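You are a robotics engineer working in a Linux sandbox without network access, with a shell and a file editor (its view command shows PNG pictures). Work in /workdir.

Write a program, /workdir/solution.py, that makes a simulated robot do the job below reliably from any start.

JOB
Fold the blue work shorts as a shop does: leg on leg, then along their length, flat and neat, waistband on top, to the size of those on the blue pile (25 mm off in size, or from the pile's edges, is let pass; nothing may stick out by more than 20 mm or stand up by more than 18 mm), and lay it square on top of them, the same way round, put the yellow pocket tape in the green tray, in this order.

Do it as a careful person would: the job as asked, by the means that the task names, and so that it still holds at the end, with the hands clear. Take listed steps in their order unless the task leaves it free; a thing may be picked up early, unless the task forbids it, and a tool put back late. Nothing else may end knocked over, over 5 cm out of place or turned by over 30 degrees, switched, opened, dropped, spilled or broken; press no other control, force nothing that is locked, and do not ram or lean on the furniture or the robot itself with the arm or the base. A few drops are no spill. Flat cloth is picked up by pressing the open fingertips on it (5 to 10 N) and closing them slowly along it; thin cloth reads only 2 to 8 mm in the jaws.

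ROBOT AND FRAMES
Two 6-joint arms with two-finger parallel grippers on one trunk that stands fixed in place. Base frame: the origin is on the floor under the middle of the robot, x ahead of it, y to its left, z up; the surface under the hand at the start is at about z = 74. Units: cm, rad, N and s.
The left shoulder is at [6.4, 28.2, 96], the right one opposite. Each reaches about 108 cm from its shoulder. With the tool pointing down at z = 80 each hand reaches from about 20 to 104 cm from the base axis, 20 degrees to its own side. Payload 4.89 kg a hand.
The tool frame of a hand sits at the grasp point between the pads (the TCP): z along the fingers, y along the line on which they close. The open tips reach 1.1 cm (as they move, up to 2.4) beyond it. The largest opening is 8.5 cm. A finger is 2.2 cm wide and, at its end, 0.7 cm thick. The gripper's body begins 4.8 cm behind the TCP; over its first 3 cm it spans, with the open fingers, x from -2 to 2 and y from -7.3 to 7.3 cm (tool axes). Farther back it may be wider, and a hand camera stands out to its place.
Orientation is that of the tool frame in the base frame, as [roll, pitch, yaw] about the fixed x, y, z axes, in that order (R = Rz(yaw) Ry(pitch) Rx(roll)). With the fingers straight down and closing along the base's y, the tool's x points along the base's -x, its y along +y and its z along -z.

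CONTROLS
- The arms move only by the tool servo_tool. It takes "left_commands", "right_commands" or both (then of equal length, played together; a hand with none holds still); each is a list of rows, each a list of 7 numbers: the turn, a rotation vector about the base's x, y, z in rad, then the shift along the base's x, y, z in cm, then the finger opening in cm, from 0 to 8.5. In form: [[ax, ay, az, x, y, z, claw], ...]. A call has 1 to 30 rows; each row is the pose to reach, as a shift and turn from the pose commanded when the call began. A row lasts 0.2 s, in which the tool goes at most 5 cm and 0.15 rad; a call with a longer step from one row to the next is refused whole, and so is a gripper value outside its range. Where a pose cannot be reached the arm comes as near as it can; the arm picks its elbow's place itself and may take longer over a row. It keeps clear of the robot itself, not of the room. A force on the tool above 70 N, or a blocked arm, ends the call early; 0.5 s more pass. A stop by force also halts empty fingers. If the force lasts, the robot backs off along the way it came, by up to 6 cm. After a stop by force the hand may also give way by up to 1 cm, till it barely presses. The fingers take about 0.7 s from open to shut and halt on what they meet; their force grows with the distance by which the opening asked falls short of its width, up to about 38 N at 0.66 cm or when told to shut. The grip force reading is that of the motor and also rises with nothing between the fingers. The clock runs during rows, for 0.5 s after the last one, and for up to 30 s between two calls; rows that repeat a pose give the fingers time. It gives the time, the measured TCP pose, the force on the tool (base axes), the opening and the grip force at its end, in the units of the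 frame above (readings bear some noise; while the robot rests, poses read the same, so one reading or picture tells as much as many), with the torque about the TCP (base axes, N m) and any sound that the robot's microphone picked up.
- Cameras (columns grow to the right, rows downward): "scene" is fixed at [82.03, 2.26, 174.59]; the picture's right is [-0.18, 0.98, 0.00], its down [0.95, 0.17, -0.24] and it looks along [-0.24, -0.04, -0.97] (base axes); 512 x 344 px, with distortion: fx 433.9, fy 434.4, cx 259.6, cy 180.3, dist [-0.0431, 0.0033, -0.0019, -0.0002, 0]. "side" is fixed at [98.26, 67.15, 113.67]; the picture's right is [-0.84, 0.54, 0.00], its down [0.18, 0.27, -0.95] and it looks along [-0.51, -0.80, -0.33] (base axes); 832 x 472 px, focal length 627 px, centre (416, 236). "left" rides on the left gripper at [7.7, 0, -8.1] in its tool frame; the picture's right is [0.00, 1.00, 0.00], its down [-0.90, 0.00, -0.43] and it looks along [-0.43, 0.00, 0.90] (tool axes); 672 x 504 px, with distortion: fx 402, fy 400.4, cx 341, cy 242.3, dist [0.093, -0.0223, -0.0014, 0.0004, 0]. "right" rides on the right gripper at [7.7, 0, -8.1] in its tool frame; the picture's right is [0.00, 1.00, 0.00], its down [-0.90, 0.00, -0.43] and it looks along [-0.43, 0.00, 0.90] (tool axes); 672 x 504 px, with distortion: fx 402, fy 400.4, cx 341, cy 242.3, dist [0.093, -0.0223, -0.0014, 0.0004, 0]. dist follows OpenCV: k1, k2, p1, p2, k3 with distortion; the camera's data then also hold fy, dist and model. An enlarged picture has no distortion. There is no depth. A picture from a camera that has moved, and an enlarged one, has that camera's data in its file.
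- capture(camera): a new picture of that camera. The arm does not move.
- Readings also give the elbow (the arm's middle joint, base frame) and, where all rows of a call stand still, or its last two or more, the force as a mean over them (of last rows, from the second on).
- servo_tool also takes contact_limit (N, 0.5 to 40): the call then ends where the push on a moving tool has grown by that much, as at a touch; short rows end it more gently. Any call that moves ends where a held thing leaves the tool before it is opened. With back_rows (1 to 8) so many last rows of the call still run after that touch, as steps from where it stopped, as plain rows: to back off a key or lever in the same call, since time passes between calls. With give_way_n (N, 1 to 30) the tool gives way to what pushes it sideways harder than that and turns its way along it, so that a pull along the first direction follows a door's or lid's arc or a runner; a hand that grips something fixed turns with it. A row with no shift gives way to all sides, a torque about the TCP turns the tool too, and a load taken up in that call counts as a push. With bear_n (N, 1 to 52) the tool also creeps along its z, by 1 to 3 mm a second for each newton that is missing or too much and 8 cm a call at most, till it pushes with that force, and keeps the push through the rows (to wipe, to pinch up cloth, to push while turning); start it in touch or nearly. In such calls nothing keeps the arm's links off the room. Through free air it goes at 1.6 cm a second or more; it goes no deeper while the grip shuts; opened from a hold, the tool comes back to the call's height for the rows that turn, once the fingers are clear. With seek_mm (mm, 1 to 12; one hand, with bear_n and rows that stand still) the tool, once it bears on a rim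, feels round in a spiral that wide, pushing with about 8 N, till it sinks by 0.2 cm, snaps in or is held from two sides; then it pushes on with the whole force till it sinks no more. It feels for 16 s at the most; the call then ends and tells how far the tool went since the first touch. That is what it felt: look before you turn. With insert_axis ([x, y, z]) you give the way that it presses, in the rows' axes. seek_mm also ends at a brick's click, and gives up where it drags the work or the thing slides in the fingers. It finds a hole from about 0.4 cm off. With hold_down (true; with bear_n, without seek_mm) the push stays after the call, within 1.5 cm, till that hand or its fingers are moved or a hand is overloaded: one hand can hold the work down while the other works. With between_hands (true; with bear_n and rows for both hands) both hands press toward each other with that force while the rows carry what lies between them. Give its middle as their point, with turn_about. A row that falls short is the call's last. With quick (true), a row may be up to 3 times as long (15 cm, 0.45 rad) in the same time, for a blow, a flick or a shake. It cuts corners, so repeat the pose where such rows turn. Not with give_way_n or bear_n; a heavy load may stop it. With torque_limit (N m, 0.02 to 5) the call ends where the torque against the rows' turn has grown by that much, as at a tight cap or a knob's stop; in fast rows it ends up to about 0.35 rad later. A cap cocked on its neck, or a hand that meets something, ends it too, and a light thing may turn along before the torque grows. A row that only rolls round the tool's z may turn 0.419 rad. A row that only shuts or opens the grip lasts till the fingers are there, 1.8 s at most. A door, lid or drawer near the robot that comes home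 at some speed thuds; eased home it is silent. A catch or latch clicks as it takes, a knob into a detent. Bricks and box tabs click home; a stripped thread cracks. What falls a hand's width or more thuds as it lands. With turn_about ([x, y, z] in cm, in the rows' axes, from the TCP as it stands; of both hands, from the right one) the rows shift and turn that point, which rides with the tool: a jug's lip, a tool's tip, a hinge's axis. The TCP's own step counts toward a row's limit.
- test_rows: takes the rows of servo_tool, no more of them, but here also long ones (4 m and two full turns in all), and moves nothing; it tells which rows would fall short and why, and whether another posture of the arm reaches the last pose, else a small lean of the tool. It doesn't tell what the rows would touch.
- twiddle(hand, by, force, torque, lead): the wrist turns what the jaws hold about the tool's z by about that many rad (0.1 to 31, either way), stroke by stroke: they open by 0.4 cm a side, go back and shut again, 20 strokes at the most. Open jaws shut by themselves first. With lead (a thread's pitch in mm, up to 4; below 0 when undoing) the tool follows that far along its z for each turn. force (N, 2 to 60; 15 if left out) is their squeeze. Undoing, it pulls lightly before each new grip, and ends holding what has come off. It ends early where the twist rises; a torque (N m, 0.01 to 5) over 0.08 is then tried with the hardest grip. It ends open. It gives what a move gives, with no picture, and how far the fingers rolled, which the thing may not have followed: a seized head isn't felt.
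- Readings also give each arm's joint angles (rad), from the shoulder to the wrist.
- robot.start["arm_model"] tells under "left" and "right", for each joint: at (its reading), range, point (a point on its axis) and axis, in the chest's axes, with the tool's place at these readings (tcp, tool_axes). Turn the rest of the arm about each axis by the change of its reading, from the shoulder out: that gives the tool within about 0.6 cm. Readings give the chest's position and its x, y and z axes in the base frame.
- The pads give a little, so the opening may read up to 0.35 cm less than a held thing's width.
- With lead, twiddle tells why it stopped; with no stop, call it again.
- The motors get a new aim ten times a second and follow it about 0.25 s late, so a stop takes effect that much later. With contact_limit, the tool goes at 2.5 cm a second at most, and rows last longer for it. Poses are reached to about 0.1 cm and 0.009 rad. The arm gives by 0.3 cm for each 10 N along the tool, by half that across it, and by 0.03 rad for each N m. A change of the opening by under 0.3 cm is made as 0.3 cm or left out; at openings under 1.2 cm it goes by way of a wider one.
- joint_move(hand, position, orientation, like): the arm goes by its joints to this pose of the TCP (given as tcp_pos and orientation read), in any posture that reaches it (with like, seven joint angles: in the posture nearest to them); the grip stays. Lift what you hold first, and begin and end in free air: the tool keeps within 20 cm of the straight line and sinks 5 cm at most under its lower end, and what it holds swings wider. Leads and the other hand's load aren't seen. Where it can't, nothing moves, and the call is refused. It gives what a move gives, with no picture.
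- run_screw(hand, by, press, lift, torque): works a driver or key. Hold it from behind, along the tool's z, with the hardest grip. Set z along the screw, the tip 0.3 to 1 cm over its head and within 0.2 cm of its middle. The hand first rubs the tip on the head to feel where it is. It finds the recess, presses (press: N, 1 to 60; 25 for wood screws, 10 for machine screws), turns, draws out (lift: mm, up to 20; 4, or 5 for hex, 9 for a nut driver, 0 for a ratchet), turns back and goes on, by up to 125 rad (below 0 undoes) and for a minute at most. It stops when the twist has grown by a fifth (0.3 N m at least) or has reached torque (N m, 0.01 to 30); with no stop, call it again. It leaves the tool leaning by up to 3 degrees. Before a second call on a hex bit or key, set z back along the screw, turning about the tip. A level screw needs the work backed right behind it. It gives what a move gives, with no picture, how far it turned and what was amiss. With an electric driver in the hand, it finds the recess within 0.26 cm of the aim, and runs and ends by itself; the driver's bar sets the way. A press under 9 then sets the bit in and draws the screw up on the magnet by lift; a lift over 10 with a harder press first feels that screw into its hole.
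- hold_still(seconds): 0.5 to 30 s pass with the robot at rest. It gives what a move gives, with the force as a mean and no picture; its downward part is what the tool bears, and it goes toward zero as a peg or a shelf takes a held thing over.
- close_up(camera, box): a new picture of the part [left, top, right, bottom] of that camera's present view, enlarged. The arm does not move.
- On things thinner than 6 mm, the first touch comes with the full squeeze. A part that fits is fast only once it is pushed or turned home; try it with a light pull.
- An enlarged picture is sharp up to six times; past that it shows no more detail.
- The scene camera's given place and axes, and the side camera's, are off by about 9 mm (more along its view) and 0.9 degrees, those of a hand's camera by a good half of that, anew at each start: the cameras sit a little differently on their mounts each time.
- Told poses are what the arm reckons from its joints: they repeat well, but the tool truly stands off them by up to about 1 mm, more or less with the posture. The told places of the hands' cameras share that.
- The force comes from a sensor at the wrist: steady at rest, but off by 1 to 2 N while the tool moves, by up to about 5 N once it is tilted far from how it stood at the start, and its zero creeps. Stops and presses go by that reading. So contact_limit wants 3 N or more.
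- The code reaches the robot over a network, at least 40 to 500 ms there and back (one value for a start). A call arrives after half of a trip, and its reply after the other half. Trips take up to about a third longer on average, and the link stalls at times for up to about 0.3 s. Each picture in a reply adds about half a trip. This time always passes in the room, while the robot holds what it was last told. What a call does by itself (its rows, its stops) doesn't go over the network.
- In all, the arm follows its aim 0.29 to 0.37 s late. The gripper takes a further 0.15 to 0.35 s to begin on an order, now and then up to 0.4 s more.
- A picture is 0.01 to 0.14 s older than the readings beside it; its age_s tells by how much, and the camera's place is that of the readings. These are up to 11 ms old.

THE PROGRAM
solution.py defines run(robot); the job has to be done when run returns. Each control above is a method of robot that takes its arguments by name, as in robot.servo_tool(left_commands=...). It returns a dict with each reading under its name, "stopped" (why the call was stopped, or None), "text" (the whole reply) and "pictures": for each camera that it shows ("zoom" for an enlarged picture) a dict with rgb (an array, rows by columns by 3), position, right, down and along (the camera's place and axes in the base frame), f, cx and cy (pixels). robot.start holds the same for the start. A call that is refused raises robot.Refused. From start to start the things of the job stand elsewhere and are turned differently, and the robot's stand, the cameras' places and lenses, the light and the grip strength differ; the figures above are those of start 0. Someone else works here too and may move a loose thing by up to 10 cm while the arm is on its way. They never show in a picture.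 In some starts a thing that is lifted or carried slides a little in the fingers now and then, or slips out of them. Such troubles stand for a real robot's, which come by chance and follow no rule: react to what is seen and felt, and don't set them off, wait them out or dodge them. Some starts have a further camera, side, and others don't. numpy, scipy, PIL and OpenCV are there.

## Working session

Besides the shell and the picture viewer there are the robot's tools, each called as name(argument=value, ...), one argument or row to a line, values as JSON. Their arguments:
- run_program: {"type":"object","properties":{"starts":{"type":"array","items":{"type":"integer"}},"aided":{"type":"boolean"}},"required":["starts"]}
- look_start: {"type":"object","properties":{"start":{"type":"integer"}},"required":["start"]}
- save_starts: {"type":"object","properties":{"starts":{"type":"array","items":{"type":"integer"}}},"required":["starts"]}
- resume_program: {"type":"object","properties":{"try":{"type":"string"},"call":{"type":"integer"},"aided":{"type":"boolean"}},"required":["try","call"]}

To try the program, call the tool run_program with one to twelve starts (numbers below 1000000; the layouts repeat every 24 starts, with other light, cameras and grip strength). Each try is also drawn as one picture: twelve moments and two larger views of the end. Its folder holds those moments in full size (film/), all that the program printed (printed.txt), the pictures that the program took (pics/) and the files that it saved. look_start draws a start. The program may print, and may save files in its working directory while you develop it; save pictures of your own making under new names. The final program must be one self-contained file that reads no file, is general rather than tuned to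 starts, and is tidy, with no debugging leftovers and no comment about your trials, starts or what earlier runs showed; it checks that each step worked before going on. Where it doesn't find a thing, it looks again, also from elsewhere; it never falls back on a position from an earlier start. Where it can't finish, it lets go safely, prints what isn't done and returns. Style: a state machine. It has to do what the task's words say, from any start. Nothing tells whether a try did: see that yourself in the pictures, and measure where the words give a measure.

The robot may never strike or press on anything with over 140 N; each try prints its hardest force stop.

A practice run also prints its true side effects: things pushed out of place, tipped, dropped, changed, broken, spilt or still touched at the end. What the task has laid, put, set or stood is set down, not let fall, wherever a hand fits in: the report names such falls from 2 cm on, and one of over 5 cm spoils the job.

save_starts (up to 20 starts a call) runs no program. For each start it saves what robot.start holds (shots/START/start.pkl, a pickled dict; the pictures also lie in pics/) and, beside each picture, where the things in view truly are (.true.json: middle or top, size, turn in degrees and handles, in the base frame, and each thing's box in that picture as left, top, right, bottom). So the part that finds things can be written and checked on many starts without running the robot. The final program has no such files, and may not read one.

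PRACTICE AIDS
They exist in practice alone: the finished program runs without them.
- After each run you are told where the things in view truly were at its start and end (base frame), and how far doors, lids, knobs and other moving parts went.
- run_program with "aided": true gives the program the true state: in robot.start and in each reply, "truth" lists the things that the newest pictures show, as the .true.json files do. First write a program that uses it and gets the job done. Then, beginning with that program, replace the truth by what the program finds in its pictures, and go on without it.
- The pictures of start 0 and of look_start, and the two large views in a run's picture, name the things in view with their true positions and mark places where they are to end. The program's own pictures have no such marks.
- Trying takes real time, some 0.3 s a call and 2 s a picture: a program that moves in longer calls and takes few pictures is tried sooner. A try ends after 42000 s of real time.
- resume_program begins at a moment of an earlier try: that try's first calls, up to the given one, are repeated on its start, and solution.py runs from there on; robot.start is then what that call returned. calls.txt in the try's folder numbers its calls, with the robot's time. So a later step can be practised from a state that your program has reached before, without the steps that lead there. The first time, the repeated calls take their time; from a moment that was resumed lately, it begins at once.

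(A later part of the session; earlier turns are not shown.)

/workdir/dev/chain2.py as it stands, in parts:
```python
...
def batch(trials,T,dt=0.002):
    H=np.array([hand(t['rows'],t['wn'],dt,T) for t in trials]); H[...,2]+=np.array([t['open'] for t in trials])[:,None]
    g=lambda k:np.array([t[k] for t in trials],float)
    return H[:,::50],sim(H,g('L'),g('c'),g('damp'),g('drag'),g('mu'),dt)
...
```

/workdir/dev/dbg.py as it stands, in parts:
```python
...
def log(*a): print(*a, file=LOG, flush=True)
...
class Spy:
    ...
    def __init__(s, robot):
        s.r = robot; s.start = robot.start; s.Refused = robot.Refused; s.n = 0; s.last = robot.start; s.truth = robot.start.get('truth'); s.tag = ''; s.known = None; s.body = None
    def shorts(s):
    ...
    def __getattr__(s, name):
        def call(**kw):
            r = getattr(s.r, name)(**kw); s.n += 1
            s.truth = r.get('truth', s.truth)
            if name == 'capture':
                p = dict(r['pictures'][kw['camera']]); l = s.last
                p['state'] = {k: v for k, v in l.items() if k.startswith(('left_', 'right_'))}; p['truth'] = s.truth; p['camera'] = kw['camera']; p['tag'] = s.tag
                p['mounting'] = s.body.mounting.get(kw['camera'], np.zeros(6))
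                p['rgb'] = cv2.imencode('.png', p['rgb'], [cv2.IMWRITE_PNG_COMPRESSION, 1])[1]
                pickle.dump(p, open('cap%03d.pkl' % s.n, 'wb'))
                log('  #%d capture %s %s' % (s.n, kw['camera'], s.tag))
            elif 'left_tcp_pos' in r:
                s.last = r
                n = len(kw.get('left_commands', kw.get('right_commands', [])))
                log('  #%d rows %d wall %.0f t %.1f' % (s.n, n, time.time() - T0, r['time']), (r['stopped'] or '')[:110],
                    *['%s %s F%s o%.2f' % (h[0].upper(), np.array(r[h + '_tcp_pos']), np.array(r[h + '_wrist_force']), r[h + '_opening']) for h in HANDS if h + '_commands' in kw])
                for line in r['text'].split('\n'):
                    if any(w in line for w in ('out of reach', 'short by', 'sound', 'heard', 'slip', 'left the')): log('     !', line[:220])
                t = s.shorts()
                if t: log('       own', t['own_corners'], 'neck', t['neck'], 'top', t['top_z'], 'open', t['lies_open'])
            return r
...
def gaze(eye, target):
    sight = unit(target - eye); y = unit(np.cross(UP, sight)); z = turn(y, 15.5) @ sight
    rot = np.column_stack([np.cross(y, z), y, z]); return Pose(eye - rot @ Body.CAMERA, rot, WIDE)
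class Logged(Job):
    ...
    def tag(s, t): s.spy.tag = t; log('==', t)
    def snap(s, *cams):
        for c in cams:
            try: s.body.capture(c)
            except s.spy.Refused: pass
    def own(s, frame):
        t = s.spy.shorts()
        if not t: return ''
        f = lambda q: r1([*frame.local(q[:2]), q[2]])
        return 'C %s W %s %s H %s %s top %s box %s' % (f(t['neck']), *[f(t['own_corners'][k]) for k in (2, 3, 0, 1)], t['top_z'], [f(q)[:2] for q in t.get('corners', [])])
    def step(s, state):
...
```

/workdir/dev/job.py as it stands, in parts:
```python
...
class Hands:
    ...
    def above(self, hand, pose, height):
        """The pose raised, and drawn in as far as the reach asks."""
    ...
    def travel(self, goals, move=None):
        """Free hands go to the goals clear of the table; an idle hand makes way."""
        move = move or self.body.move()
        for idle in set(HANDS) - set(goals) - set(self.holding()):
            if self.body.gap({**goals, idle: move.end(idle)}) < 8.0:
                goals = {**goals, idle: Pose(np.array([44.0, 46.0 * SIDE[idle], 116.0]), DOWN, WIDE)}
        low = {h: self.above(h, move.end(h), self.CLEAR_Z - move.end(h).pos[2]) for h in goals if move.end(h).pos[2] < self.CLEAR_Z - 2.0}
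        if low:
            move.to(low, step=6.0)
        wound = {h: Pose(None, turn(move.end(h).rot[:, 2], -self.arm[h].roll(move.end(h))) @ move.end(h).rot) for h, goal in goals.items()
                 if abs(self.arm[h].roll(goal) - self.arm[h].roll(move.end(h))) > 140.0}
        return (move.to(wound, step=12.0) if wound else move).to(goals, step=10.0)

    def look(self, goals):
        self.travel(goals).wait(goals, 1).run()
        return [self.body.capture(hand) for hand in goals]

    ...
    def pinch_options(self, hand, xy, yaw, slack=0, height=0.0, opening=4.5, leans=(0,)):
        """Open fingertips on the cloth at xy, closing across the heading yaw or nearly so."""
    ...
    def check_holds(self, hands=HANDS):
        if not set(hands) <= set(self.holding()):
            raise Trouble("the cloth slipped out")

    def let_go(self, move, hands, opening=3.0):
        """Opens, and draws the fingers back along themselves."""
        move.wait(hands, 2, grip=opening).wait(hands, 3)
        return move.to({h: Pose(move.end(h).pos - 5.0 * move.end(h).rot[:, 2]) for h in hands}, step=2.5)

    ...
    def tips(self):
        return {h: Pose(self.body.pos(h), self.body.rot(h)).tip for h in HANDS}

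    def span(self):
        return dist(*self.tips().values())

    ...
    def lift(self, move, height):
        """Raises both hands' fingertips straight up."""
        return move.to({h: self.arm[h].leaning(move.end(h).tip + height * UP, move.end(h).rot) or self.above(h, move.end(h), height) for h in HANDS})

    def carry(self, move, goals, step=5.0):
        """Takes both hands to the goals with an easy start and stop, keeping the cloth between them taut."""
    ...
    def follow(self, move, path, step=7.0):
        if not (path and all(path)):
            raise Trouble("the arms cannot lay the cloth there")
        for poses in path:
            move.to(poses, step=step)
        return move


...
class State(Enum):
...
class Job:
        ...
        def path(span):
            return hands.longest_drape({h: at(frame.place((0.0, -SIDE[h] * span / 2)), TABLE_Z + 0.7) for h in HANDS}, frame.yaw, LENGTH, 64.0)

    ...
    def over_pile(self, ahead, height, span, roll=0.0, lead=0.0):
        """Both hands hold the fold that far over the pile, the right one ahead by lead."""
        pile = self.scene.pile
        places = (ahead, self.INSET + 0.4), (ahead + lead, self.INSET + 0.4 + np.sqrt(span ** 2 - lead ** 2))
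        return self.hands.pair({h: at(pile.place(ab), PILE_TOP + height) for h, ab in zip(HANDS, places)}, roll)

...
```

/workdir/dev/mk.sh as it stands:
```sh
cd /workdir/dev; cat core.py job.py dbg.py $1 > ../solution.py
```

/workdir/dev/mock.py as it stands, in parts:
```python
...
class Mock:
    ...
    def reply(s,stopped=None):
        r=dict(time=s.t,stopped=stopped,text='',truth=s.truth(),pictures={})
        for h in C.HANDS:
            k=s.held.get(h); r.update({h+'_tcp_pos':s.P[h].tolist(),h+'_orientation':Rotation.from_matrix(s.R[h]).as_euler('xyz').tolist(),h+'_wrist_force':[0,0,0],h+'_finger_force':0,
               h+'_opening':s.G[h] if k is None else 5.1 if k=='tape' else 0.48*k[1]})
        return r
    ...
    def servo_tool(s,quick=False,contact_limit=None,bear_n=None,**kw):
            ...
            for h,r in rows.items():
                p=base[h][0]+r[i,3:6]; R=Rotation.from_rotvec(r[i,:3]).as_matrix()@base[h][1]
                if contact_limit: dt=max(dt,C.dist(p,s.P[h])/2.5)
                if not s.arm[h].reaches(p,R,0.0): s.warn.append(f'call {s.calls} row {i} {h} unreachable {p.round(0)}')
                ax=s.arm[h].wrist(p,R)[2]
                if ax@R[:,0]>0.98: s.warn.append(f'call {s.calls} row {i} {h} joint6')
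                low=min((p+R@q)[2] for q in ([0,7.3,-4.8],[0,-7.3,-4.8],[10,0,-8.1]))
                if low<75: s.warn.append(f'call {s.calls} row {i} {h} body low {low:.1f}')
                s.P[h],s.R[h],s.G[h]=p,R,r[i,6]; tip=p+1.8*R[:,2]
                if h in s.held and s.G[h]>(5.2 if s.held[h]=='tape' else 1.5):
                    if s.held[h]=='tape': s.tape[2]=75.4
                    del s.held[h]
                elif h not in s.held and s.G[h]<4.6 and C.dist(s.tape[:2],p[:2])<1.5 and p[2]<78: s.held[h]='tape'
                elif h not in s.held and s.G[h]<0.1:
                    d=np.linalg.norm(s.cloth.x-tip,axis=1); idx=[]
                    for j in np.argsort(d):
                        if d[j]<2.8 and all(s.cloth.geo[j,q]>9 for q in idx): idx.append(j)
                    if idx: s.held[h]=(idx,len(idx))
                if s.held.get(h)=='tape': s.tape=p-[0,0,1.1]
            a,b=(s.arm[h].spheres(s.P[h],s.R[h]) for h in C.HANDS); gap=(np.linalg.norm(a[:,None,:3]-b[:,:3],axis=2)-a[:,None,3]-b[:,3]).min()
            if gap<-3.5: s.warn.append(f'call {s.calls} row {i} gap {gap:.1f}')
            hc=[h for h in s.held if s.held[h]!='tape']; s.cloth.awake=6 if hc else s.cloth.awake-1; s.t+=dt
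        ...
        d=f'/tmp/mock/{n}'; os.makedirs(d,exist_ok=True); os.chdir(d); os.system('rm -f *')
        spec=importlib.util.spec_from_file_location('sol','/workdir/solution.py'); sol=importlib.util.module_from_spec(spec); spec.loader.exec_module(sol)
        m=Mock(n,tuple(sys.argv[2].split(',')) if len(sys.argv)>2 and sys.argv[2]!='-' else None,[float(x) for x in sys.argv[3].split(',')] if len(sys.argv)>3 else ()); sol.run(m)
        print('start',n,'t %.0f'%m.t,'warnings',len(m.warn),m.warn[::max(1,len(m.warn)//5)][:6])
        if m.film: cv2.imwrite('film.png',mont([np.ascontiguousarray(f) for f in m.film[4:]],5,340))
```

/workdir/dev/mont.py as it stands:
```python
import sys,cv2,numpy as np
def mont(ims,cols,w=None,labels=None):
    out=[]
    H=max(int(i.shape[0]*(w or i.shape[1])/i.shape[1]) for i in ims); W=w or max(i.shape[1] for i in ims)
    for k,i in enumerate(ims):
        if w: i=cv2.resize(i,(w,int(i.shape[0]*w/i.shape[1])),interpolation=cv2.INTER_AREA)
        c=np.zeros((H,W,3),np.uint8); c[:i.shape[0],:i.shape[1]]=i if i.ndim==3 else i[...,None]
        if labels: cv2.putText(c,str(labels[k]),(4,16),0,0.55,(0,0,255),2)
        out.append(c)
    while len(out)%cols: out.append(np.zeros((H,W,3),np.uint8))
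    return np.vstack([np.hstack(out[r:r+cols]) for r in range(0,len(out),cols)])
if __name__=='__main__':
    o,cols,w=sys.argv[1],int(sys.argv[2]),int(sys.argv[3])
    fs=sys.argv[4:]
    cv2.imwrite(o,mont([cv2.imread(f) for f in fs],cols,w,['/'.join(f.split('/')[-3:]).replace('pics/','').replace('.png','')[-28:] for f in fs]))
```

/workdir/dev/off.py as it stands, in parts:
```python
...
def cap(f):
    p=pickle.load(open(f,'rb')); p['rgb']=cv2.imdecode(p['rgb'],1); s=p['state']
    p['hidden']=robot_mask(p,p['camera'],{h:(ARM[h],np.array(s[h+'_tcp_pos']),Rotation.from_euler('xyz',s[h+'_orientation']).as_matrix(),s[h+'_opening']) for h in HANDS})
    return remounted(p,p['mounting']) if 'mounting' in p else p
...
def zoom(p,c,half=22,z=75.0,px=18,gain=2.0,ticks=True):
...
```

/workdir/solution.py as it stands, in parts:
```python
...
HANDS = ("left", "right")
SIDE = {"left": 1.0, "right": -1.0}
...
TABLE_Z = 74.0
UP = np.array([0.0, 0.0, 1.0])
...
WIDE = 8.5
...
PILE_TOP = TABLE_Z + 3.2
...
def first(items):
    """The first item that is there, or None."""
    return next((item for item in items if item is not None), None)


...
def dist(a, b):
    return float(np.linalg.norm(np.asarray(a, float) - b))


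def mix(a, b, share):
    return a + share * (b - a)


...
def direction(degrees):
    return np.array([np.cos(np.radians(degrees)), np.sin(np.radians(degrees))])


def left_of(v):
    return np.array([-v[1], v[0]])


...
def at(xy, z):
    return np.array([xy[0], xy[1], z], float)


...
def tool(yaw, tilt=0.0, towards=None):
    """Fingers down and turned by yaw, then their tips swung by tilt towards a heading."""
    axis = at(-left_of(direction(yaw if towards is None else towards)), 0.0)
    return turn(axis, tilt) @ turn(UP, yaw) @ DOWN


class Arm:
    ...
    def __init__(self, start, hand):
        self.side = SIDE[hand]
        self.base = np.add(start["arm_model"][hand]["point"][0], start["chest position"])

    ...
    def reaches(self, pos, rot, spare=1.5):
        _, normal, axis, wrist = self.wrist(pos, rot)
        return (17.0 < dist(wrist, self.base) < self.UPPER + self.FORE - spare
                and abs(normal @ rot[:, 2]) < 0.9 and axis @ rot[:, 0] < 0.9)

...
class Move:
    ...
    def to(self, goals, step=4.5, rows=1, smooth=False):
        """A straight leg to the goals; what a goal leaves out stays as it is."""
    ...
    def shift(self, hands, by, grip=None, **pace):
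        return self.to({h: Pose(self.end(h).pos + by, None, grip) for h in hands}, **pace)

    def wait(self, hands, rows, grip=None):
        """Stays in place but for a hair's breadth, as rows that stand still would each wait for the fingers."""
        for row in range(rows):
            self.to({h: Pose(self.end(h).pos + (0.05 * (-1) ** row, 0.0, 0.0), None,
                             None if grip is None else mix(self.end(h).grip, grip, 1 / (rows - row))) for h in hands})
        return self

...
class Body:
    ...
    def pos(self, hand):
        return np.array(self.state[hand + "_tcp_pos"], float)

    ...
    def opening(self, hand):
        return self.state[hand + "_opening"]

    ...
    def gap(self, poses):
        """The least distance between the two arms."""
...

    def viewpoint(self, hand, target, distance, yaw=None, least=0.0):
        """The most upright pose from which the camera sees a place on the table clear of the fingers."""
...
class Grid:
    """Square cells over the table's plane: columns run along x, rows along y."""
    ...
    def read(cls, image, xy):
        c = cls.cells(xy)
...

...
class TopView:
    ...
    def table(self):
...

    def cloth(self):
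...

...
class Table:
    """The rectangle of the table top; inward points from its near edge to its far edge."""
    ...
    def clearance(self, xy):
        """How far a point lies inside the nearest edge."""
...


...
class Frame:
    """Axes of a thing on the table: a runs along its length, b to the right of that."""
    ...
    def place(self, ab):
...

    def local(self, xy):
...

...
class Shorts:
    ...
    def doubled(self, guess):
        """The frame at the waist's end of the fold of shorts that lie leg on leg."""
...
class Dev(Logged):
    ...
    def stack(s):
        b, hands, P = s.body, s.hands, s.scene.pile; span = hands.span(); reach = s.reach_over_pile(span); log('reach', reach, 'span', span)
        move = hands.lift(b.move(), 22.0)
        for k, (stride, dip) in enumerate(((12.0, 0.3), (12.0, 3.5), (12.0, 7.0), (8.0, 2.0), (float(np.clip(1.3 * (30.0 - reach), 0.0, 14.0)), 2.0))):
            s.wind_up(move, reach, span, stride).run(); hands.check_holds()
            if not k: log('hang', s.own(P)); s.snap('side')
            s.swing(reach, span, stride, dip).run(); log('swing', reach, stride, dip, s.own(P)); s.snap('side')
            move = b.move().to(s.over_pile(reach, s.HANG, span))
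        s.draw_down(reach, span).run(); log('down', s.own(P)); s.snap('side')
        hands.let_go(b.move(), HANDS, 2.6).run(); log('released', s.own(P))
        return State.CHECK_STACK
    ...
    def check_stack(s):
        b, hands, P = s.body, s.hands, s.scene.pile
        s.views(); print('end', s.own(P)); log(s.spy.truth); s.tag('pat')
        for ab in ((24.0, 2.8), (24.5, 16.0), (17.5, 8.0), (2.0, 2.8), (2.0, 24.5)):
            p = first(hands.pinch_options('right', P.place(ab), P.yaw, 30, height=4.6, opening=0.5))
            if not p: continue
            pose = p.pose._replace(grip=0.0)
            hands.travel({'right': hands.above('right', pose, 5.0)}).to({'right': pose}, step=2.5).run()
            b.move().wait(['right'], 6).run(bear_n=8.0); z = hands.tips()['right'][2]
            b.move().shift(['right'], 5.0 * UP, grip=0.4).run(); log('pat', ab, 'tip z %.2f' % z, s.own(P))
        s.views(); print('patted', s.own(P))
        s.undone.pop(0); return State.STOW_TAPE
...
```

```bash
cd /workdir/dev; cat > chain3.py <<'E'
from chain2 import *
import sys,cv2
M=[dict(wn=wn,c=c,damp=d,drag=dr,mu=mu,L=L,open=o) for wn,c,d,dr,mu,L,o in ((7,3.5,.3,0,.7,26,10),(7,4.5,1,0.005,.5,26,30),(12,3.5,.6,0,.7,26,10),(7,4,1,0.005,1.0,24,0),(9,4,.5,0,.7,18,-50))]
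AF=-11.0
def rows(p,n):
    r=[(min(a,0),max(h,2),70,.2) for a,h in p.reshape(-1,2)]; last=np.array(r[-1]); 
    return r+[tuple(last+(np.array([AF,1.3,70,.2])-last)*s) for s in (1/3,2/3,1)]
def evaluate(Ps,n):
    R=[rows(p,n) for p in Ps]; H,X=batch([dict(m,rows=r) for r in R for m in M],0.2*len(R[0])+0.6,0.0025)
    end=X[:,-1,-1,0].reshape(len(Ps),-1); L=np.array([m['L'] for m in M]); peak=np.where(X[:,:,-1,1]<0.3,X[:,:,-1,0],-50).max(1).reshape(len(Ps),-1)
    early=np.where(X[:,:,-1,1]<0.8,np.maximum(-X[:,:,-1,0],0),0).max(1).reshape(len(Ps),-1)
    R=np.array(R); st=np.diff(R[:,:,:2],axis=1); over=np.maximum(np.linalg.norm(st,axis=2)-13,0).sum(1)
    far=np.maximum(R[:,1:,0],R[:,:-1,0]); over+=np.maximum(abs(st[:,:,0])-(7.5-0.35*far),0).sum(1)+np.maximum(R[:,:,1]-36,0).sum(1)
    short=AF+L-end
    return -short.mean(1)-0.7*short.max(1)+0.5*np.minimum(peak-(AF+L),4).min(1)-2*over-0.3*early.max(1),short,peak
if __name__=='__main__':
    n=int(sys.argv[1]); rng=np.random.default_rng(0)
    init={4:[(-16,27),(-8,27),(0,24),(0,14),(-4,8)],6:[(0,28),(-7,28),(-16,28),(-8,27),(0,24),(0,14),(-4,8)]}[n]
    mu=np.ravel(init).astype(float); sd=np.full(len(mu),3.0)
    for it in range(16):
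        Ps=mu+sd*rng.standard_normal((160,len(mu))); s,short,peak=evaluate(Ps,n); k=np.argsort(-np.nan_to_num(s,nan=-999))[:20]
        mu=Ps[k].mean(0); sd=0.6*Ps[k].std(0)+0.4*sd+0.02
    s,short,peak=evaluate(np.array([mu,np.ravel(init)]),n); print(np.round(np.array(rows(mu,n))[:,:2],1).tolist(),s.round(1),short.round(1),peak.round(1),sep='\n')
E
export OMP_NUM_THREADS=1; time (python3 chain3.py 4 > /tmp/c4 2>&1 & python3 chain3.py 6 > /tmp/c6 2>&1; wait); cat /tmp/c4 /tmp/c6
```

```text
[[-17.3, 33.6], [-7.5, 30.2], [0.0, 32.1], [-0.0, 20.3], [0.0, 7.7], [-3.7, 5.6], [-7.3, 3.4], [-11.0, 1.3]]
[ -9.7 -45.9]
[[ 5.9  0.   1.8  4.6  0.6]
 [21.8 20.3 19.4 17.2  0.6]]
[[ 9.1 15.1 13.2  8.4  6.4]
 [-6.8 -5.2 -4.4 -4.1  6.4]]
/workdir/dev/chain2.py:26: RuntimeWarning: overflow encountered in square
  Q=(co*((fx*m)@tri)+s*((fz*m)@tri))/l-np.einsum('nij,nj->ni',S*np.sin(d),om**2)-np.einsum('nij,nj->ni',kb,th+0.012*om)
/workdir/dev/chain2.py:22: RuntimeWarning: overflow encountered in multiply
  vn=vx*co+vz*s; dn=drag[:,None]*abs(vn)*vn; dm=damp[:,None] if k>=0 else 14.0
/workdir/dev/chain2.py:26: RuntimeWarning: invalid value encountered in matmul
  Q=(co*((fx*m)@tri)+s*((fz*m)@tri))/l-np.einsum('nij,nj->ni',S*np.sin(d),om**2)-np.einsum('nij,nj->ni',kb,th+0.012*om)
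[[-1.5, 29.8], [-8.1, 29.2], [-17.2, 29.1], [-7.4, 34.3], [0.0, 29.2], [0.0, 20.1], [0.0, 7.4], [-3.7, 5.4], [-7.3, 3.3], [-11.0, 1.3]]
[ -0.5 -41.9]
[[ 0.1  0.   0.2  0.1  0.4]
 [19.4 19.  17.3 17.1  0.5]]
[[15.5 15.7 19.7 12.9  6.9]
 [-4.3 -3.9 -2.2 -4.1  6.6]]
real	0m53.564s
user	1m39.785s
sys	0m0.628s
```

```bash
cd /workdir/runs; grep -A1 "^mount" 011_start36/log.txt | cut -c1-1500; sed -n '/== OPEN_OUT/,/== LEG_ON_LEG/p' 011_start36/log.txt | head -30 | cut -c1-220; python3 - <<'E'
import sys; sys.path.insert(0,'/workdir/dev')
from off import *
p=cap('/workdir/runs/011_start36/cap070.pkl'); print(p['truth'])
ims=[zoom([cap('/workdir/runs/011_start36/cap061.pkl'),cap('/workdir/runs/011_start36/cap062.pkl')],(76,10),(28,34),px=11),zoom([cap('/workdir/runs/011_start36/cap075.pkl')],(72,12),(28,24),px=11)]
cv2.imwrite('/tmp/a.png',np.hstack(ims))
E
```

```text
mount {'left': [0.17, -0.08, -0.0, 0.07, 0.23, -0.05], 'right': [-0.17, 0.27, 0.29, 0.32, 0.29, 0.09]} pile [ 73.3 -18.2] -17.31181915900686 tray [ 55.4 -35.9] 90.0 tape [63.4 36.1] table [78.4 -6.4] 0.0 [30.8 54.8]
[{'name': 'yellow pocket tape', 'centre': [63.5, 36.3, 75.4], 'size': [5.0, 4.8, 2.8], 'yaw': 55.0, 'tilt': 0, 'foot_top_z': [74.0, 76.8]}, {'name': 'green tray', 'top': [55.5, -36.0, 74.4], 'size': [13.0, 7.6], 'yaw': -90.0}, {'name': 'green tray', 'centre': [55.5, -36.0, 75.2], 'size': [14.0, 8.5, 2.4], 'yaw': -90.0, 'tilt': 0, 'foot_top_z': [74.0, 76.4]}, {'name': 'folded blue work shorts', 'centre': [82.1, -37.1, 76.4], 'size': [31.7, 27.8, 1.6], 'yaw': -108.0, 'tilt': 0, 'foot_top_z': [75.6, 77.2]}, {'name': 'folded blue work shorts', 'centre': [82.3, -35.8, 74.8], 'size': [31.7, 27.8, 1.6], 'yaw': -110.0, 'tilt': 0, 'foot_top_z': [73.7, 75.8]}]
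== OPEN_OUT
  #52 rows 9 wall 2219 t 112.0  L [86.1 20.8 76.7] F[0.3 0.4 0.6] o4.49 R [ 75.8 -10.5  76.7] F[-0.2  0.2  0.8] o4.52
       own [[60.5, 42.3, 74.3], [65.5, -17.8, 74.4], [77.8, -13.9, 74.7], [89.8, 21.4, 74.9]] neck [84.9, 3.5, 74.4] top 78.0 open 0.65
  #53 rows 12 wall 2524 t 121.8  L [86.2 20.8 76.7] F[-2.2  0.9  7.2] o0.43 R [ 75.9 -10.5  76.7] F[-1.3  1.4  7.4] o0.47
       own [[60.5, 42.2, 74.3], [65.2, -18.0, 74.5], [76.7, -13.4, 74.6], [88.6, 21.3, 75.2]] neck [85.0, 3.7, 74.3] top 77.6 open 0.64
  #54 rows 3 wall 2566 t 123.2  L [85.7 19.6 80.3] F[-0.1  0.9 -0.5] o0.43 R [76.2 -9.3 80.3] F[-0.1 -0.3 -0.3] o0.47
       own [[60.6, 42.2, 74.3], [65.2, -18.0, 74.5], [77.3, -12.0, 77.4], [88.0, 20.2, 77.8]] neck [85.1, 3.7, 74.4] top 79.3 open 0.63
  #55 rows 19 wall 2699 t 128.0  L [ 37.   24.  125.1] F[ 0.1  0.8 -0.9] o0.43 R [ 37.   -4.  125.1] F[ 0.2  0.2 -1.7] o0.47
       own [[36.1, 29.2, 79.5], [34.9, -13.2, 80.2], [38.8, -6.1, 122.2], [39.1, 25.3, 122.5]] neck [41.6, 10.1, 115.6] top 124.0 open 0.17
  #56 rows 6 wall 2759 t 130.3 stopped in row 5 (right hand): the force on the tool changed by as much as was asked; the commanded pose now l L [ 37.   27.  125.1] F[-0.1 -2.  -1.2] o0.43 R [ 37.   -7.1 125. ] F[-0.2  2.
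       own [[32.6, 31.4, 79.6], [36.1, -15.8, 80.0], [38.9, -9.0, 122.2], [39.1, 28.2, 122.7]] neck [39.8, 10.0, 120.8] top 124.1 open 0.12
  #57 rows 20 wall 2902 t 135.4  L [95.  26.8 76.9] F[-0.7  0.1  0.6] o0.43 R [94.5 -6.8 76.9] F[0.3 0.4 3.3] o0.43
       own [[52.9, 39.4, 74.9], [52.6, -18.3, 75.5], [96.9, -8.7, 74.7], [97.1, 27.9, 75.2]] neck [98.6, 10.0, 74.3] top 76.7 open 0.92
  #58 rows 9 wall 2996 t 139.1  L [95.1 26.8 76.3] F[-1.   0.4  3.5] o5.58 R [94.6 -6.8 76.8] F[0.2 0.2 3.1] o5.54
       own [[52.9, 39.4, 74.8], [52.6, -18.3, 75.5], [96.7, -9.4, 74.9], [99.5, 28.0, 75.2]] neck [98.8, 9.6, 74.3] top 76.7 open 0.93
  #59 rows 2 wall 3019 t 140.2  L [95.1 26.8 81. ] F[ 0.   0.5 -0.2] o5.58 R [93.6 -7.  81.4] F[ 0.2  0.9 -0.5] o5.50
       own [[52.9, 39.4, 74.8], [52.6, -18.3, 75.5], [97.6, -9.1, 74.7], [99.3, 28.0, 75.3]] neck [98.9, 9.7, 74.3] top 76.7 open 0.93
== INSPECT
  #60 rows 9 wall 3025 t 142.9  L [ 66.9  25.6 123.6] F[-0.1  0.9  0.1] o8.46 R [ 64.2  -9.5 122.9] F[-0.5 -0.4 -0.5] o8.50
       own [[52.9, 39.4, 74.8], [52.6, -18.3, 75.5], [97.6, -9.1, 74.7], [99.3, 28.0, 75.3]] neck [98.9, 9.7, 74.3] top 76.7 open 0.93
  #61 capture left INSPECT
  #62 capture right INSPECT
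area 2247.0 waist Waist(seam=(array([93.3, 10.2]), array([70.4, 10.4])), grips=[(array([95.7, 26.7]), array([ 1. , -0.2])), (array([94.1, -6.7]), array([1., 0.]))], whole=True)
== LEG_ON_LEG
== OPEN_OUT
  #99 rows 10 wall 5290 t 244.7  L [82.4 35.9 76.7] F[0.5 0.2 0.9] o4.49 R [83.2  6.6 76.7] F[-0.6  0.1 -0.1] o4.49
       own [[60.4, 38.0, 79.3], [54.7, -15.3, 74.5], [87.0, 4.6, 74.6], [84.8, 37.5, 74.5]] neck [85.7, 22.6, 75.7] top 81.0 open 0.61
  #100 rows 12 wall 5611 t 253.7  L [82.5 35.9 76.7] F[-1.5  0.6  6.9] o0.74 R [83.4  6.7 76.8] F[-2.2 -1.4  6.8] o0.97
       own [[60.7, 38.0, 79.3], [54.9, -15.0, 74.5], [85.5, 4.5, 74.4], [83.0, 37.6, 74.3]] neck [86.2, 22.6, 75.3] top 80.9 open 0.6
  #101 rows 3 wall 5689 t 255.6  L [82.4 34.6 80.3] F[-0.3 -0.2 -0.7] o0.39 R [82.3  7.4 80.3] F[-0.7 -0.5 -1.3] o0.97
[{'name': 'blue work shorts', 'centre': [72.0, 14.6, 74.7], 'corners': [[48.0, 23.3, 74.8], [50.1, -3.4, 74.9], [94.9, 10.3, 77.2], [94.1, 29.1, 75.0]], 'top_z': 77.6, 'own_corners': [[49.9, -2.4, 74.1], [49.1, -2.2, 76.2], [94.9, 10.3, 77.2], [94.3, 11.6, 75.4]], 'lies_open': 0.48, 'neck': [94.1, 29.1, 75.0]}, {'name': 'yellow pocket tape', 'centre': [52.9, -21.4, 75.4], 'size': [5.0, 4.8, 2.8], 'yaw': 55.0, 'tilt': 0, 'foot_top_z': [74.0, 76.8]}, {'name': 'green tray', 'top': [55.5, -36.0, 74.4], 'size': [13.0, 7.6], 'yaw': -90.0}]
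```

View /tmp/a.png

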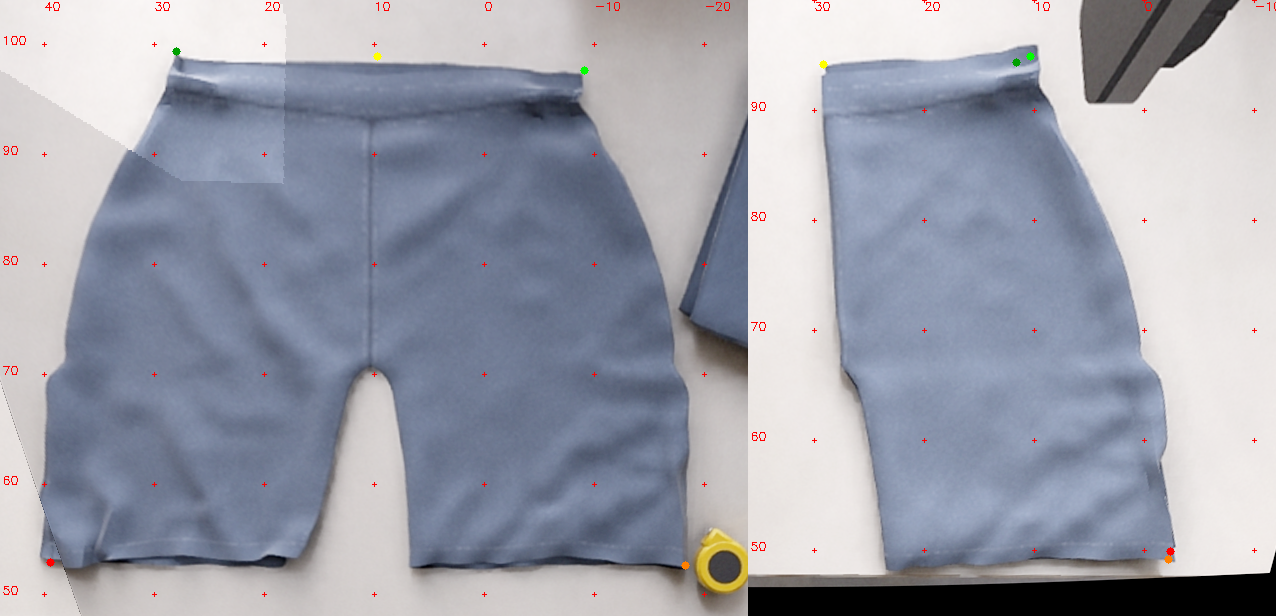

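```bash
cd /workdir/dev; python3 - <<'E'
import re,pickle
s=open('job.py').read()
old='''        low = {h: self.above(h, move.end(h), self.CLEAR_Z - move.end(h).pos[2]) for h in goals if move.end(h).pos[2] < self.CLEAR_Z - 2.0}
'''
new='''        ends = {h: move.end(h) for h in HANDS}
        apart = np.array([0.0, 7.0 if self.body.gap(ends) < 2.0 else 0.0, 0.0])
        low = {h: self.above(h, ends[h]._replace(pos=ends[h].pos + SIDE[h] * apart), self.CLEAR_Z - ends[h].pos[2])
               for h in goals if ends[h].pos[2] < self.CLEAR_Z - 2.0}
'''
assert old in s; open('job.py','w').write(s.replace(old,new))
d=open('dbg.py').read()
d=d.replace("s.start = robot.start;","s.start = {'arm_model': {h: {'point': [[6.0, 42.0 * SIDE[h], 0.0]]} for h in HANDS}, 'chest position': [0, 0, 96.0], **robot.start};")
d+='''def restore(s, mount, pile, tray, tape, table):
    s.body.mounting.update({h: np.array(m) for h, m in mount.items()}); sc = s.scene
    sc.pile, sc.tray, sc.tape = Frame(*pile), Frame(*tray), Frame(tape, 0.0)
    t = sc.table = Table.__new__(Table); t.middle, t.yaw, t.half = np.array(table[0]), table[1], np.array(table[2])
    t.inward = direction(t.yaw); t.across = left_of(t.inward); t.mask = t.clearance(Grid.XY) > 0.0
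    for h in HANDS:
        if s.body.opening(h) > 1.6: s.body.aim[h] = s.body.aim[h]._replace(grip=min(s.body.opening(h), WIDE))
R36 = ({'left': [0.17, -0.08, -0.0, 0.07, 0.23, -0.05], 'right': [-0.17, 0.27, 0.29, 0.32, 0.29, 0.09]}, ([73.3, -18.2], -17.3), ([55.4, -35.9], 90.0), [52.9, -21.4], ([78.4, -6.4], 0.0, [30.8, 54.8]))
'''
open('dbg.py','w').write(d)
E
cat > e11.py <<'E'
SW = {
 'pump': [(-1.5, 30), (-8, 29), (-17, 29.5), (-7.5, 33), (0, 29.5), (0, 20), (0, 8)],
 'single': [(-17, 31), (-7.5, 30), (0, 31), (0, 20), (0, 8)],
 'pump early': [(-1.5, 30), (-8, 30), (-17, 31), (-7.5, 32), (0, 25), (0, 13), (0, 8)],
 'single early': [(-17, 31), (-7.5, 30), (0, 25), (0, 13), (0, 8)],
 'pump small': [(-1, 29), (-6, 29), (-12, 29), (-6, 30), (0, 28), (0, 18), (0, 9)],
 'static': [(0, 29), (0, 26), (0, 23), (-1, 20), (-3, 16), (-6, 12), (-9, 8)],
}
class Dev(Logged):
    CAP = 999.0
    def pat(s, hand, xy, yaw, force, height, frame, rows=5):
        b, hands = s.body, s.hands
        p = first(hands.pinch_options(hand, xy, yaw, 30, height=height, opening=0.5))
        if not p: return log('no pat', xy)
        pose = p.pose._replace(grip=0.0); move = b.move()
        if dist(b.pos(hand)[:2], xy) > 12: hands.travel({hand: hands.above(hand, pose, 5.0)}, move)
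        move.to({hand: hands.above(hand, pose, 3.0)}).to({hand: pose}, step=2.5).run()
        b.move().wait([hand], rows).run(bear_n=force); z = hands.tips()[hand][2]
        b.move().shift([hand], 5.5 * UP, grip=0.4).run(); log('pat', frame.local(xy), force, 'tip z %.2f' % z, s.own(frame))
    def views(s):
        P = s.scene.pile
        s.hands.look({'right': s.body.viewpoint('right', P.place((13.0, 15.0)), 44.0), 'left': gaze(at(P.place((-2.0, -36.0)), TABLE_Z + 16.0), at(P.place((12.0, 10.0)), PILE_TOP))}); s.snap('side')
    def swing_poses(s, reach, span, way, roll, lead):
        base = s.over_pile(reach, 19.0, span, roll, lead)
        return [{h: p._replace(pos=p.pos + at(a * s.scene.pile.a, z - 19.0)) for h, p in base.items()} for a, z in way]
    def experiment(s):
        b, hands = s.body, s.hands
        restore(s, *R36); s.doubled = Frame([95.0, 30.0], 5.0); s.where = s.doubled.place((-23.0, 14.0))
        print(s.step(State.CHECK_LEGS)); P = s.scene.pile; D = s.doubled
        s.tag('creases')
        def side(): hands.look({'right': gaze(at((72.0, -26.0), TABLE_Z + 17.0), at((86.0, 8.0), TABLE_Z))})
        side()
        s.pat('left', np.array([94.0, 11.5]), 0.0, 8.0, 0.7, D)
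        s.pat('left', np.array([94.0, 11.5]), 0.0, 25.0, 0.7, D, 12)
        s.pat('left', np.array([91.8, 11.7]), 0.0, 15.0, 0.7, D)
        s.pat('left', np.array([50.8, -1.0]), 0.0, 15.0, 0.7, D)
        side()
        s.step(State.FOLD); s.tag('swings'); span = hands.span()
        def fits(reach):
            if not s.over_pile(reach, 19.0, span, 30.0, 2.0): return False
            return all(b.arm[h].reaches(p.pos, p.rot, 0.8) for ps in s.swing_poses(reach, span, [(0, 30), (0, 8)], 30.0, 2.0) for h, p in ps.items())
        reach = first(a for a in np.arange(30.0, 5.0, -0.5) if fits(a)); log('reach', reach, 'span', span)
        move = hands.lift(b.move(), 22.0)
        for k, name in enumerate(('pump', 'single', 'pump early', 'single early', 'pump small', 'static', 'pump')):
            path = s.swing_poses(reach, span, SW[name], 30.0, 2.0)
            hands.carry(move, path[0], 4.0).wait(HANDS, 5).run(); hands.check_holds(); log('hang', reach + SW[name][0][0], s.own(P))
            if not k: s.snap('side')
            move = hands.follow(b.move(), path[1:], 14.9); move.run(); log('swing', name, reach, s.own(P)); s.snap('side', 'scene')
            move = b.move().to(s.swing_poses(reach, span, [(-2, 26)], 30.0, 2.0)[0], step=6.0)
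        path = [s.over_pile(mix(2.5, reach - 2, u), mix(2.3, 7.5, u), span, mix(50.0, 30.0, u), 2.0 * u) for u in np.linspace(1.0, 0.0, 5)]
        hands.follow(b.move(), path + [s.over_pile(2.5, 1.3, span, 50.0)], 5.0).run(); log('down', s.own(P)); s.snap('side')
        hands.let_go(b.move(), HANDS, 2.6).run(); log('released', s.own(P))
        s.tag('end'); s.views(); log(s.spy.truth)
        for ab in ((24.5, 2.5), (24.5, 17.0), (1.5, 2.8), (1.5, 13.0), (1.5, 24.5)): s.pat('right', P.place(ab), P.yaw, 15.0, 4.4, P)
        s.views(); print('patted', s.own(P))
def run(robot):
    print('clock', time.time(), robot.start['time'], [k for k in robot.start if k in ('arm_model', 'truth', 'pictures')])
    if robot.start['time'] < 1: return
    d = Dev(robot)
    try: d.experiment()
    except Exception: log(traceback.format_exc()); print(traceback.format_exc()[-900:]); d.snap('scene', 'side')
    print('clock', time.time())
E
sh mk.sh e11.py; cat > mk36.py <<'E'
"mock resume at the doubled state of layout 12"
from mock import *
def go(n,C0,yaw,hands,flat=False):
    d='/tmp/mock/r'; os.makedirs(d,exist_ok=True); os.chdir(d); os.system('rm -f *')
    spec=importlib.util.spec_from_file_location('sol','/workdir/solution.py'); sol=importlib.util.module_from_spec(spec); spec.loader.exec_module(sol)
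    m=Mock(n); F=C.Frame(C0,yaw); uv=m.cloth.uv
    m.cloth.x=np.c_[F.place(np.c_[-uv[:,0],uv[:,1] if flat else abs(uv[:,1])]),np.full(len(uv),74.3)]; m.tape=np.array([52.9,-21.4,75.4])
    for h,(p,R) in hands.items(): m.P[h]=np.array(p); m.R[h]=R; m.G[h]=2.6
    m.t=100; m.start=m.reply(); sol.run(m)
    print('t %.0f'%m.t,'warnings',len(m.warn),m.warn[::max(1,len(m.warn)//5)][:6])
if __name__=='__main__': go(12,(94.3,29.3),5,{'left':((91.5,33,80.8),C.tool(5,45,95)),'right':((65,28.2,81.4),C.tool(5,45,95))})
E
python3 mk36.py; grep -vE "^  #|own" /tmp/mock/r/log.txt | cut -c1-200
```

```text
clock 1798485582.93459 100 ['truth', 'pictures']
State.FOLD
Traceback (most recent call last):
  File "/workdir/solution.py", line 1568, in run
    try: d.experiment()
         ~~~~~~~~~~~~^^
  File "/workdir/solution.py", line 1546, in experiment
    s.step(State.FOLD); s.tag('swings'); span = hands.span()
    ~~~~~~^^^^^^^^^^^^
  File "/workdir/solution.py", line 1486, in step
    try: nxt = super().step(state)
               ~~~~~~~~~~~~^^^^^^^
  File "/workdir/solution.py", line 1077, in step
    return getattr(self, state.name.lower())()
           ~~~~~~~~~~~~~~~~~~~~~~~~~~~~~~~~~^^
  File "/workdir/solution.py", line 1377, in fold
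    self.hands.pinch(pinches)
    ~~~~~~~~~~~~~~~~^^^^^^^^^
  File "/workdir/solution.py", line 916, in pinch
    raise Trouble("a pinch missed the cloth")
sol.Trouble: a pinch missed the cloth

clock 1798485584.0789578
t 146 warnings 0 []
== CHECK_LEGS
doubled [94.  29.8] 5.056616199199337 C [0.2, 2.2, 74.3] W [0.2, 19.3, 74.3] [0.2, 19.3, 74.3] H [-46.2, 30.2, 74.3] [-46.2, 30.2, 74.3] top 74.3 box [] twist {'left': -90.0, 'right': -90.0}
covers 1.0 beyond 0.0 pile [ 74.1 -18.2] -18.095843468809562
== creases
pat [-1.6 18.3] 8.0 tip z 75.45 C [1.1, 3.2, 74.3] W [-0.9, 19.2, 79.9] [-1.1, 19.3, 79.9] H [-45.2, 30.4, 74.3] [-45.2, 30.4, 74.3] top 81.5 box []
pat [-1.6 18.3] 25.0 tip z 75.45 C [1.5, 3.3, 74.3] W [-0.9, 19.3, 79.9] [-0.9, 19.3, 79.9] H [-45.2, 30.4, 74.3] [-45.2, 30.4, 74.3] top 81.5 box []
pat [-3.8 17.9] 15.0 tip z 75.37 C [1.5, 3.3, 74.3] W [-3.3, 18.9, 79.8] [-3.3, 18.8, 79.7] H [-45.2, 30.4, 74.3] [-45.2, 30.4, 74.3] top 81.5 box []
pat [-45.7  26.9] 15.0 tip z 75.30 C [-30.8, 30.9, 74.3] W [-46.6, 27.2, 79.7] [-46.6, 27.2, 79.7] H [-45.7, 30.4, 74.3] [-45.9, 30.6, 74.3] top 81.4 box []
== FOLD
TROUBLE Trouble('a pinch missed the cloth')
== trouble
Traceback (most recent call last):
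  File "/workdir/solution.py", line 1568, in run
    try: d.experiment()
         ~~~~~~~~~~~~^^
  File "/workdir/solution.py", line 1546, in experiment
    s.step(State.FOLD); s.tag('swings'); span = hands.span()
    ~~~~~~^^^^^^^^^^^^
  File "/workdir/solution.py", line 1486, in step
    try: nxt = super().step(state)
               ~~~~~~~~~~~~^^^^^^^
  File "/workdir/solution.py", line 1077, in step
    return getattr(self, state.name.lower())()
           ~~~~~~~~~~~~~~~~~~~~~~~~~~~~~~~~~^^
  File "/workdir/solution.py", line 1377, in fold
    self.hands.pinch(pinches)
    ~~~~~~~~~~~~~~~~^^^^^^^^^
  File "/workdir/solution.py", line 916, in pinch
    raise Trouble("a pinch missed the cloth")
sol.Trouble: a pinch missed the cloth
```

```bash
cd /workdir/dev; python3 - <<'E'
s=open('mock.py').read()
s=s.replace("s.P[h],s.R[h],s.G[h]=p,R,r[i,6];","was=s.G[h]; s.P[h],s.R[h],s.G[h]=p,R,r[i,6];").replace("elif h not in s.held and s.G[h]<0.1:","elif h not in s.held and s.G[h]<0.1<was and bear_n:")
open('mock.py','w').write(s)
s=open('e11.py').read().replace("5.5 * UP, grip=0.4)","5.5 * UP)"); open('e11.py','w').write(s)
E
sh mk.sh e11.py; python3 mk36.py; grep -vE "^  #|own" /tmp/mock/r/log.txt | cut -c1-200; grep rows /tmp/mock/r/log.txt | cut -c1-130 | sed -n 18,26p
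```

```text
clock 1798485594.6772854 100 ['truth', 'pictures']
State.FOLD
Traceback (most recent call last):
  File "/workdir/solution.py", line 1568, in run
    try: d.experiment()
         ~~~~~~~~~~~~^^
  File "/workdir/solution.py", line 1553, in experiment
    path = s.swing_poses(reach, span, SW[name], 30.0, 2.0)
  File "/workdir/solution.py", line 1532, in swing_poses
    base = s.over_pile(reach, 19.0, span, roll, lead)
  File "/workdir/solution.py", line 1383, in over_pile
    places = (ahead, self.INSET + 0.4), (ahead + lead, self.INSET + 0.4 + np.sqrt(span ** 2 - lead ** 2))
                                         ~~~~~~^~~~~~
TypeError: unsupported operand type(s) for +: 'NoneType' and 'float'

clock 1798485595.3740203
t 143 warnings 0 []
== CHECK_LEGS
doubled [94.  29.8] 5.056616199199337 C [0.2, 2.2, 74.3] W [0.2, 19.3, 74.3] [0.2, 19.3, 74.3] H [-46.2, 30.2, 74.3] [-46.2, 30.2, 74.3] top 74.3 box [] twist {'left': -90.0, 'right': -90.0}
covers 1.0 beyond 0.0 pile [ 74.1 -18.2] -18.095843468809562
== creases
pat [-1.6 18.3] 8.0 tip z 75.45 C [0.2, 2.2, 74.3] W [0.2, 19.3, 74.3] [0.2, 19.3, 74.3] H [-46.2, 30.2, 74.3] [-46.2, 30.2, 74.3] top 74.3 box []
pat [-1.6 18.3] 25.0 tip z 75.45 C [0.2, 2.2, 74.3] W [0.2, 19.3, 74.3] [0.2, 19.3, 74.3] H [-46.2, 30.2, 74.3] [-46.2, 30.2, 74.3] top 74.3 box []
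pat [-3.8 17.9] 15.0 tip z 75.37 C [0.2, 2.2, 74.3] W [0.2, 19.3, 74.3] [0.2, 19.3, 74.3] H [-46.2, 30.2, 74.3] [-46.2, 30.2, 74.3] top 74.3 box []
pat [-45.7  26.9] 15.0 tip z 75.30 C [0.2, 2.2, 74.3] W [0.2, 19.3, 74.3] [0.2, 19.3, 74.3] H [-46.2, 30.2, 74.3] [-46.2, 30.2, 74.3] top 74.3 box []
== FOLD
== swings
reach None span 22.200048844078765
Traceback (most recent call last):
  File "/workdir/solution.py", line 1568, in run
    try: d.experiment()
         ~~~~~~~~~~~~^^
  File "/workdir/solution.py", line 1553, in experiment
    path = s.swing_poses(reach, span, SW[name], 30.0, 2.0)
  File "/workdir/solution.py", line 1532, in swing_poses
    base = s.over_pile(reach, 19.0, span, roll, lead)
  File "/workdir/solution.py", line 1383, in over_pile
    places = (ahead, self.INSET + 0.4), (ahead + lead, self.INSET + 0.4 + np.sqrt(span ** 2 - lead ** 2))
                                         ~~~~~~^~~~~~
TypeError: unsupported operand type(s) for +: 'NoneType' and 'float'

  #23 rows 3 wall 1 t 142.1  L [67.5 25.  80.7] F[0 0 0] o0.48 R [69.4  2.9 80.7] F[0 0 0] o0.96
```

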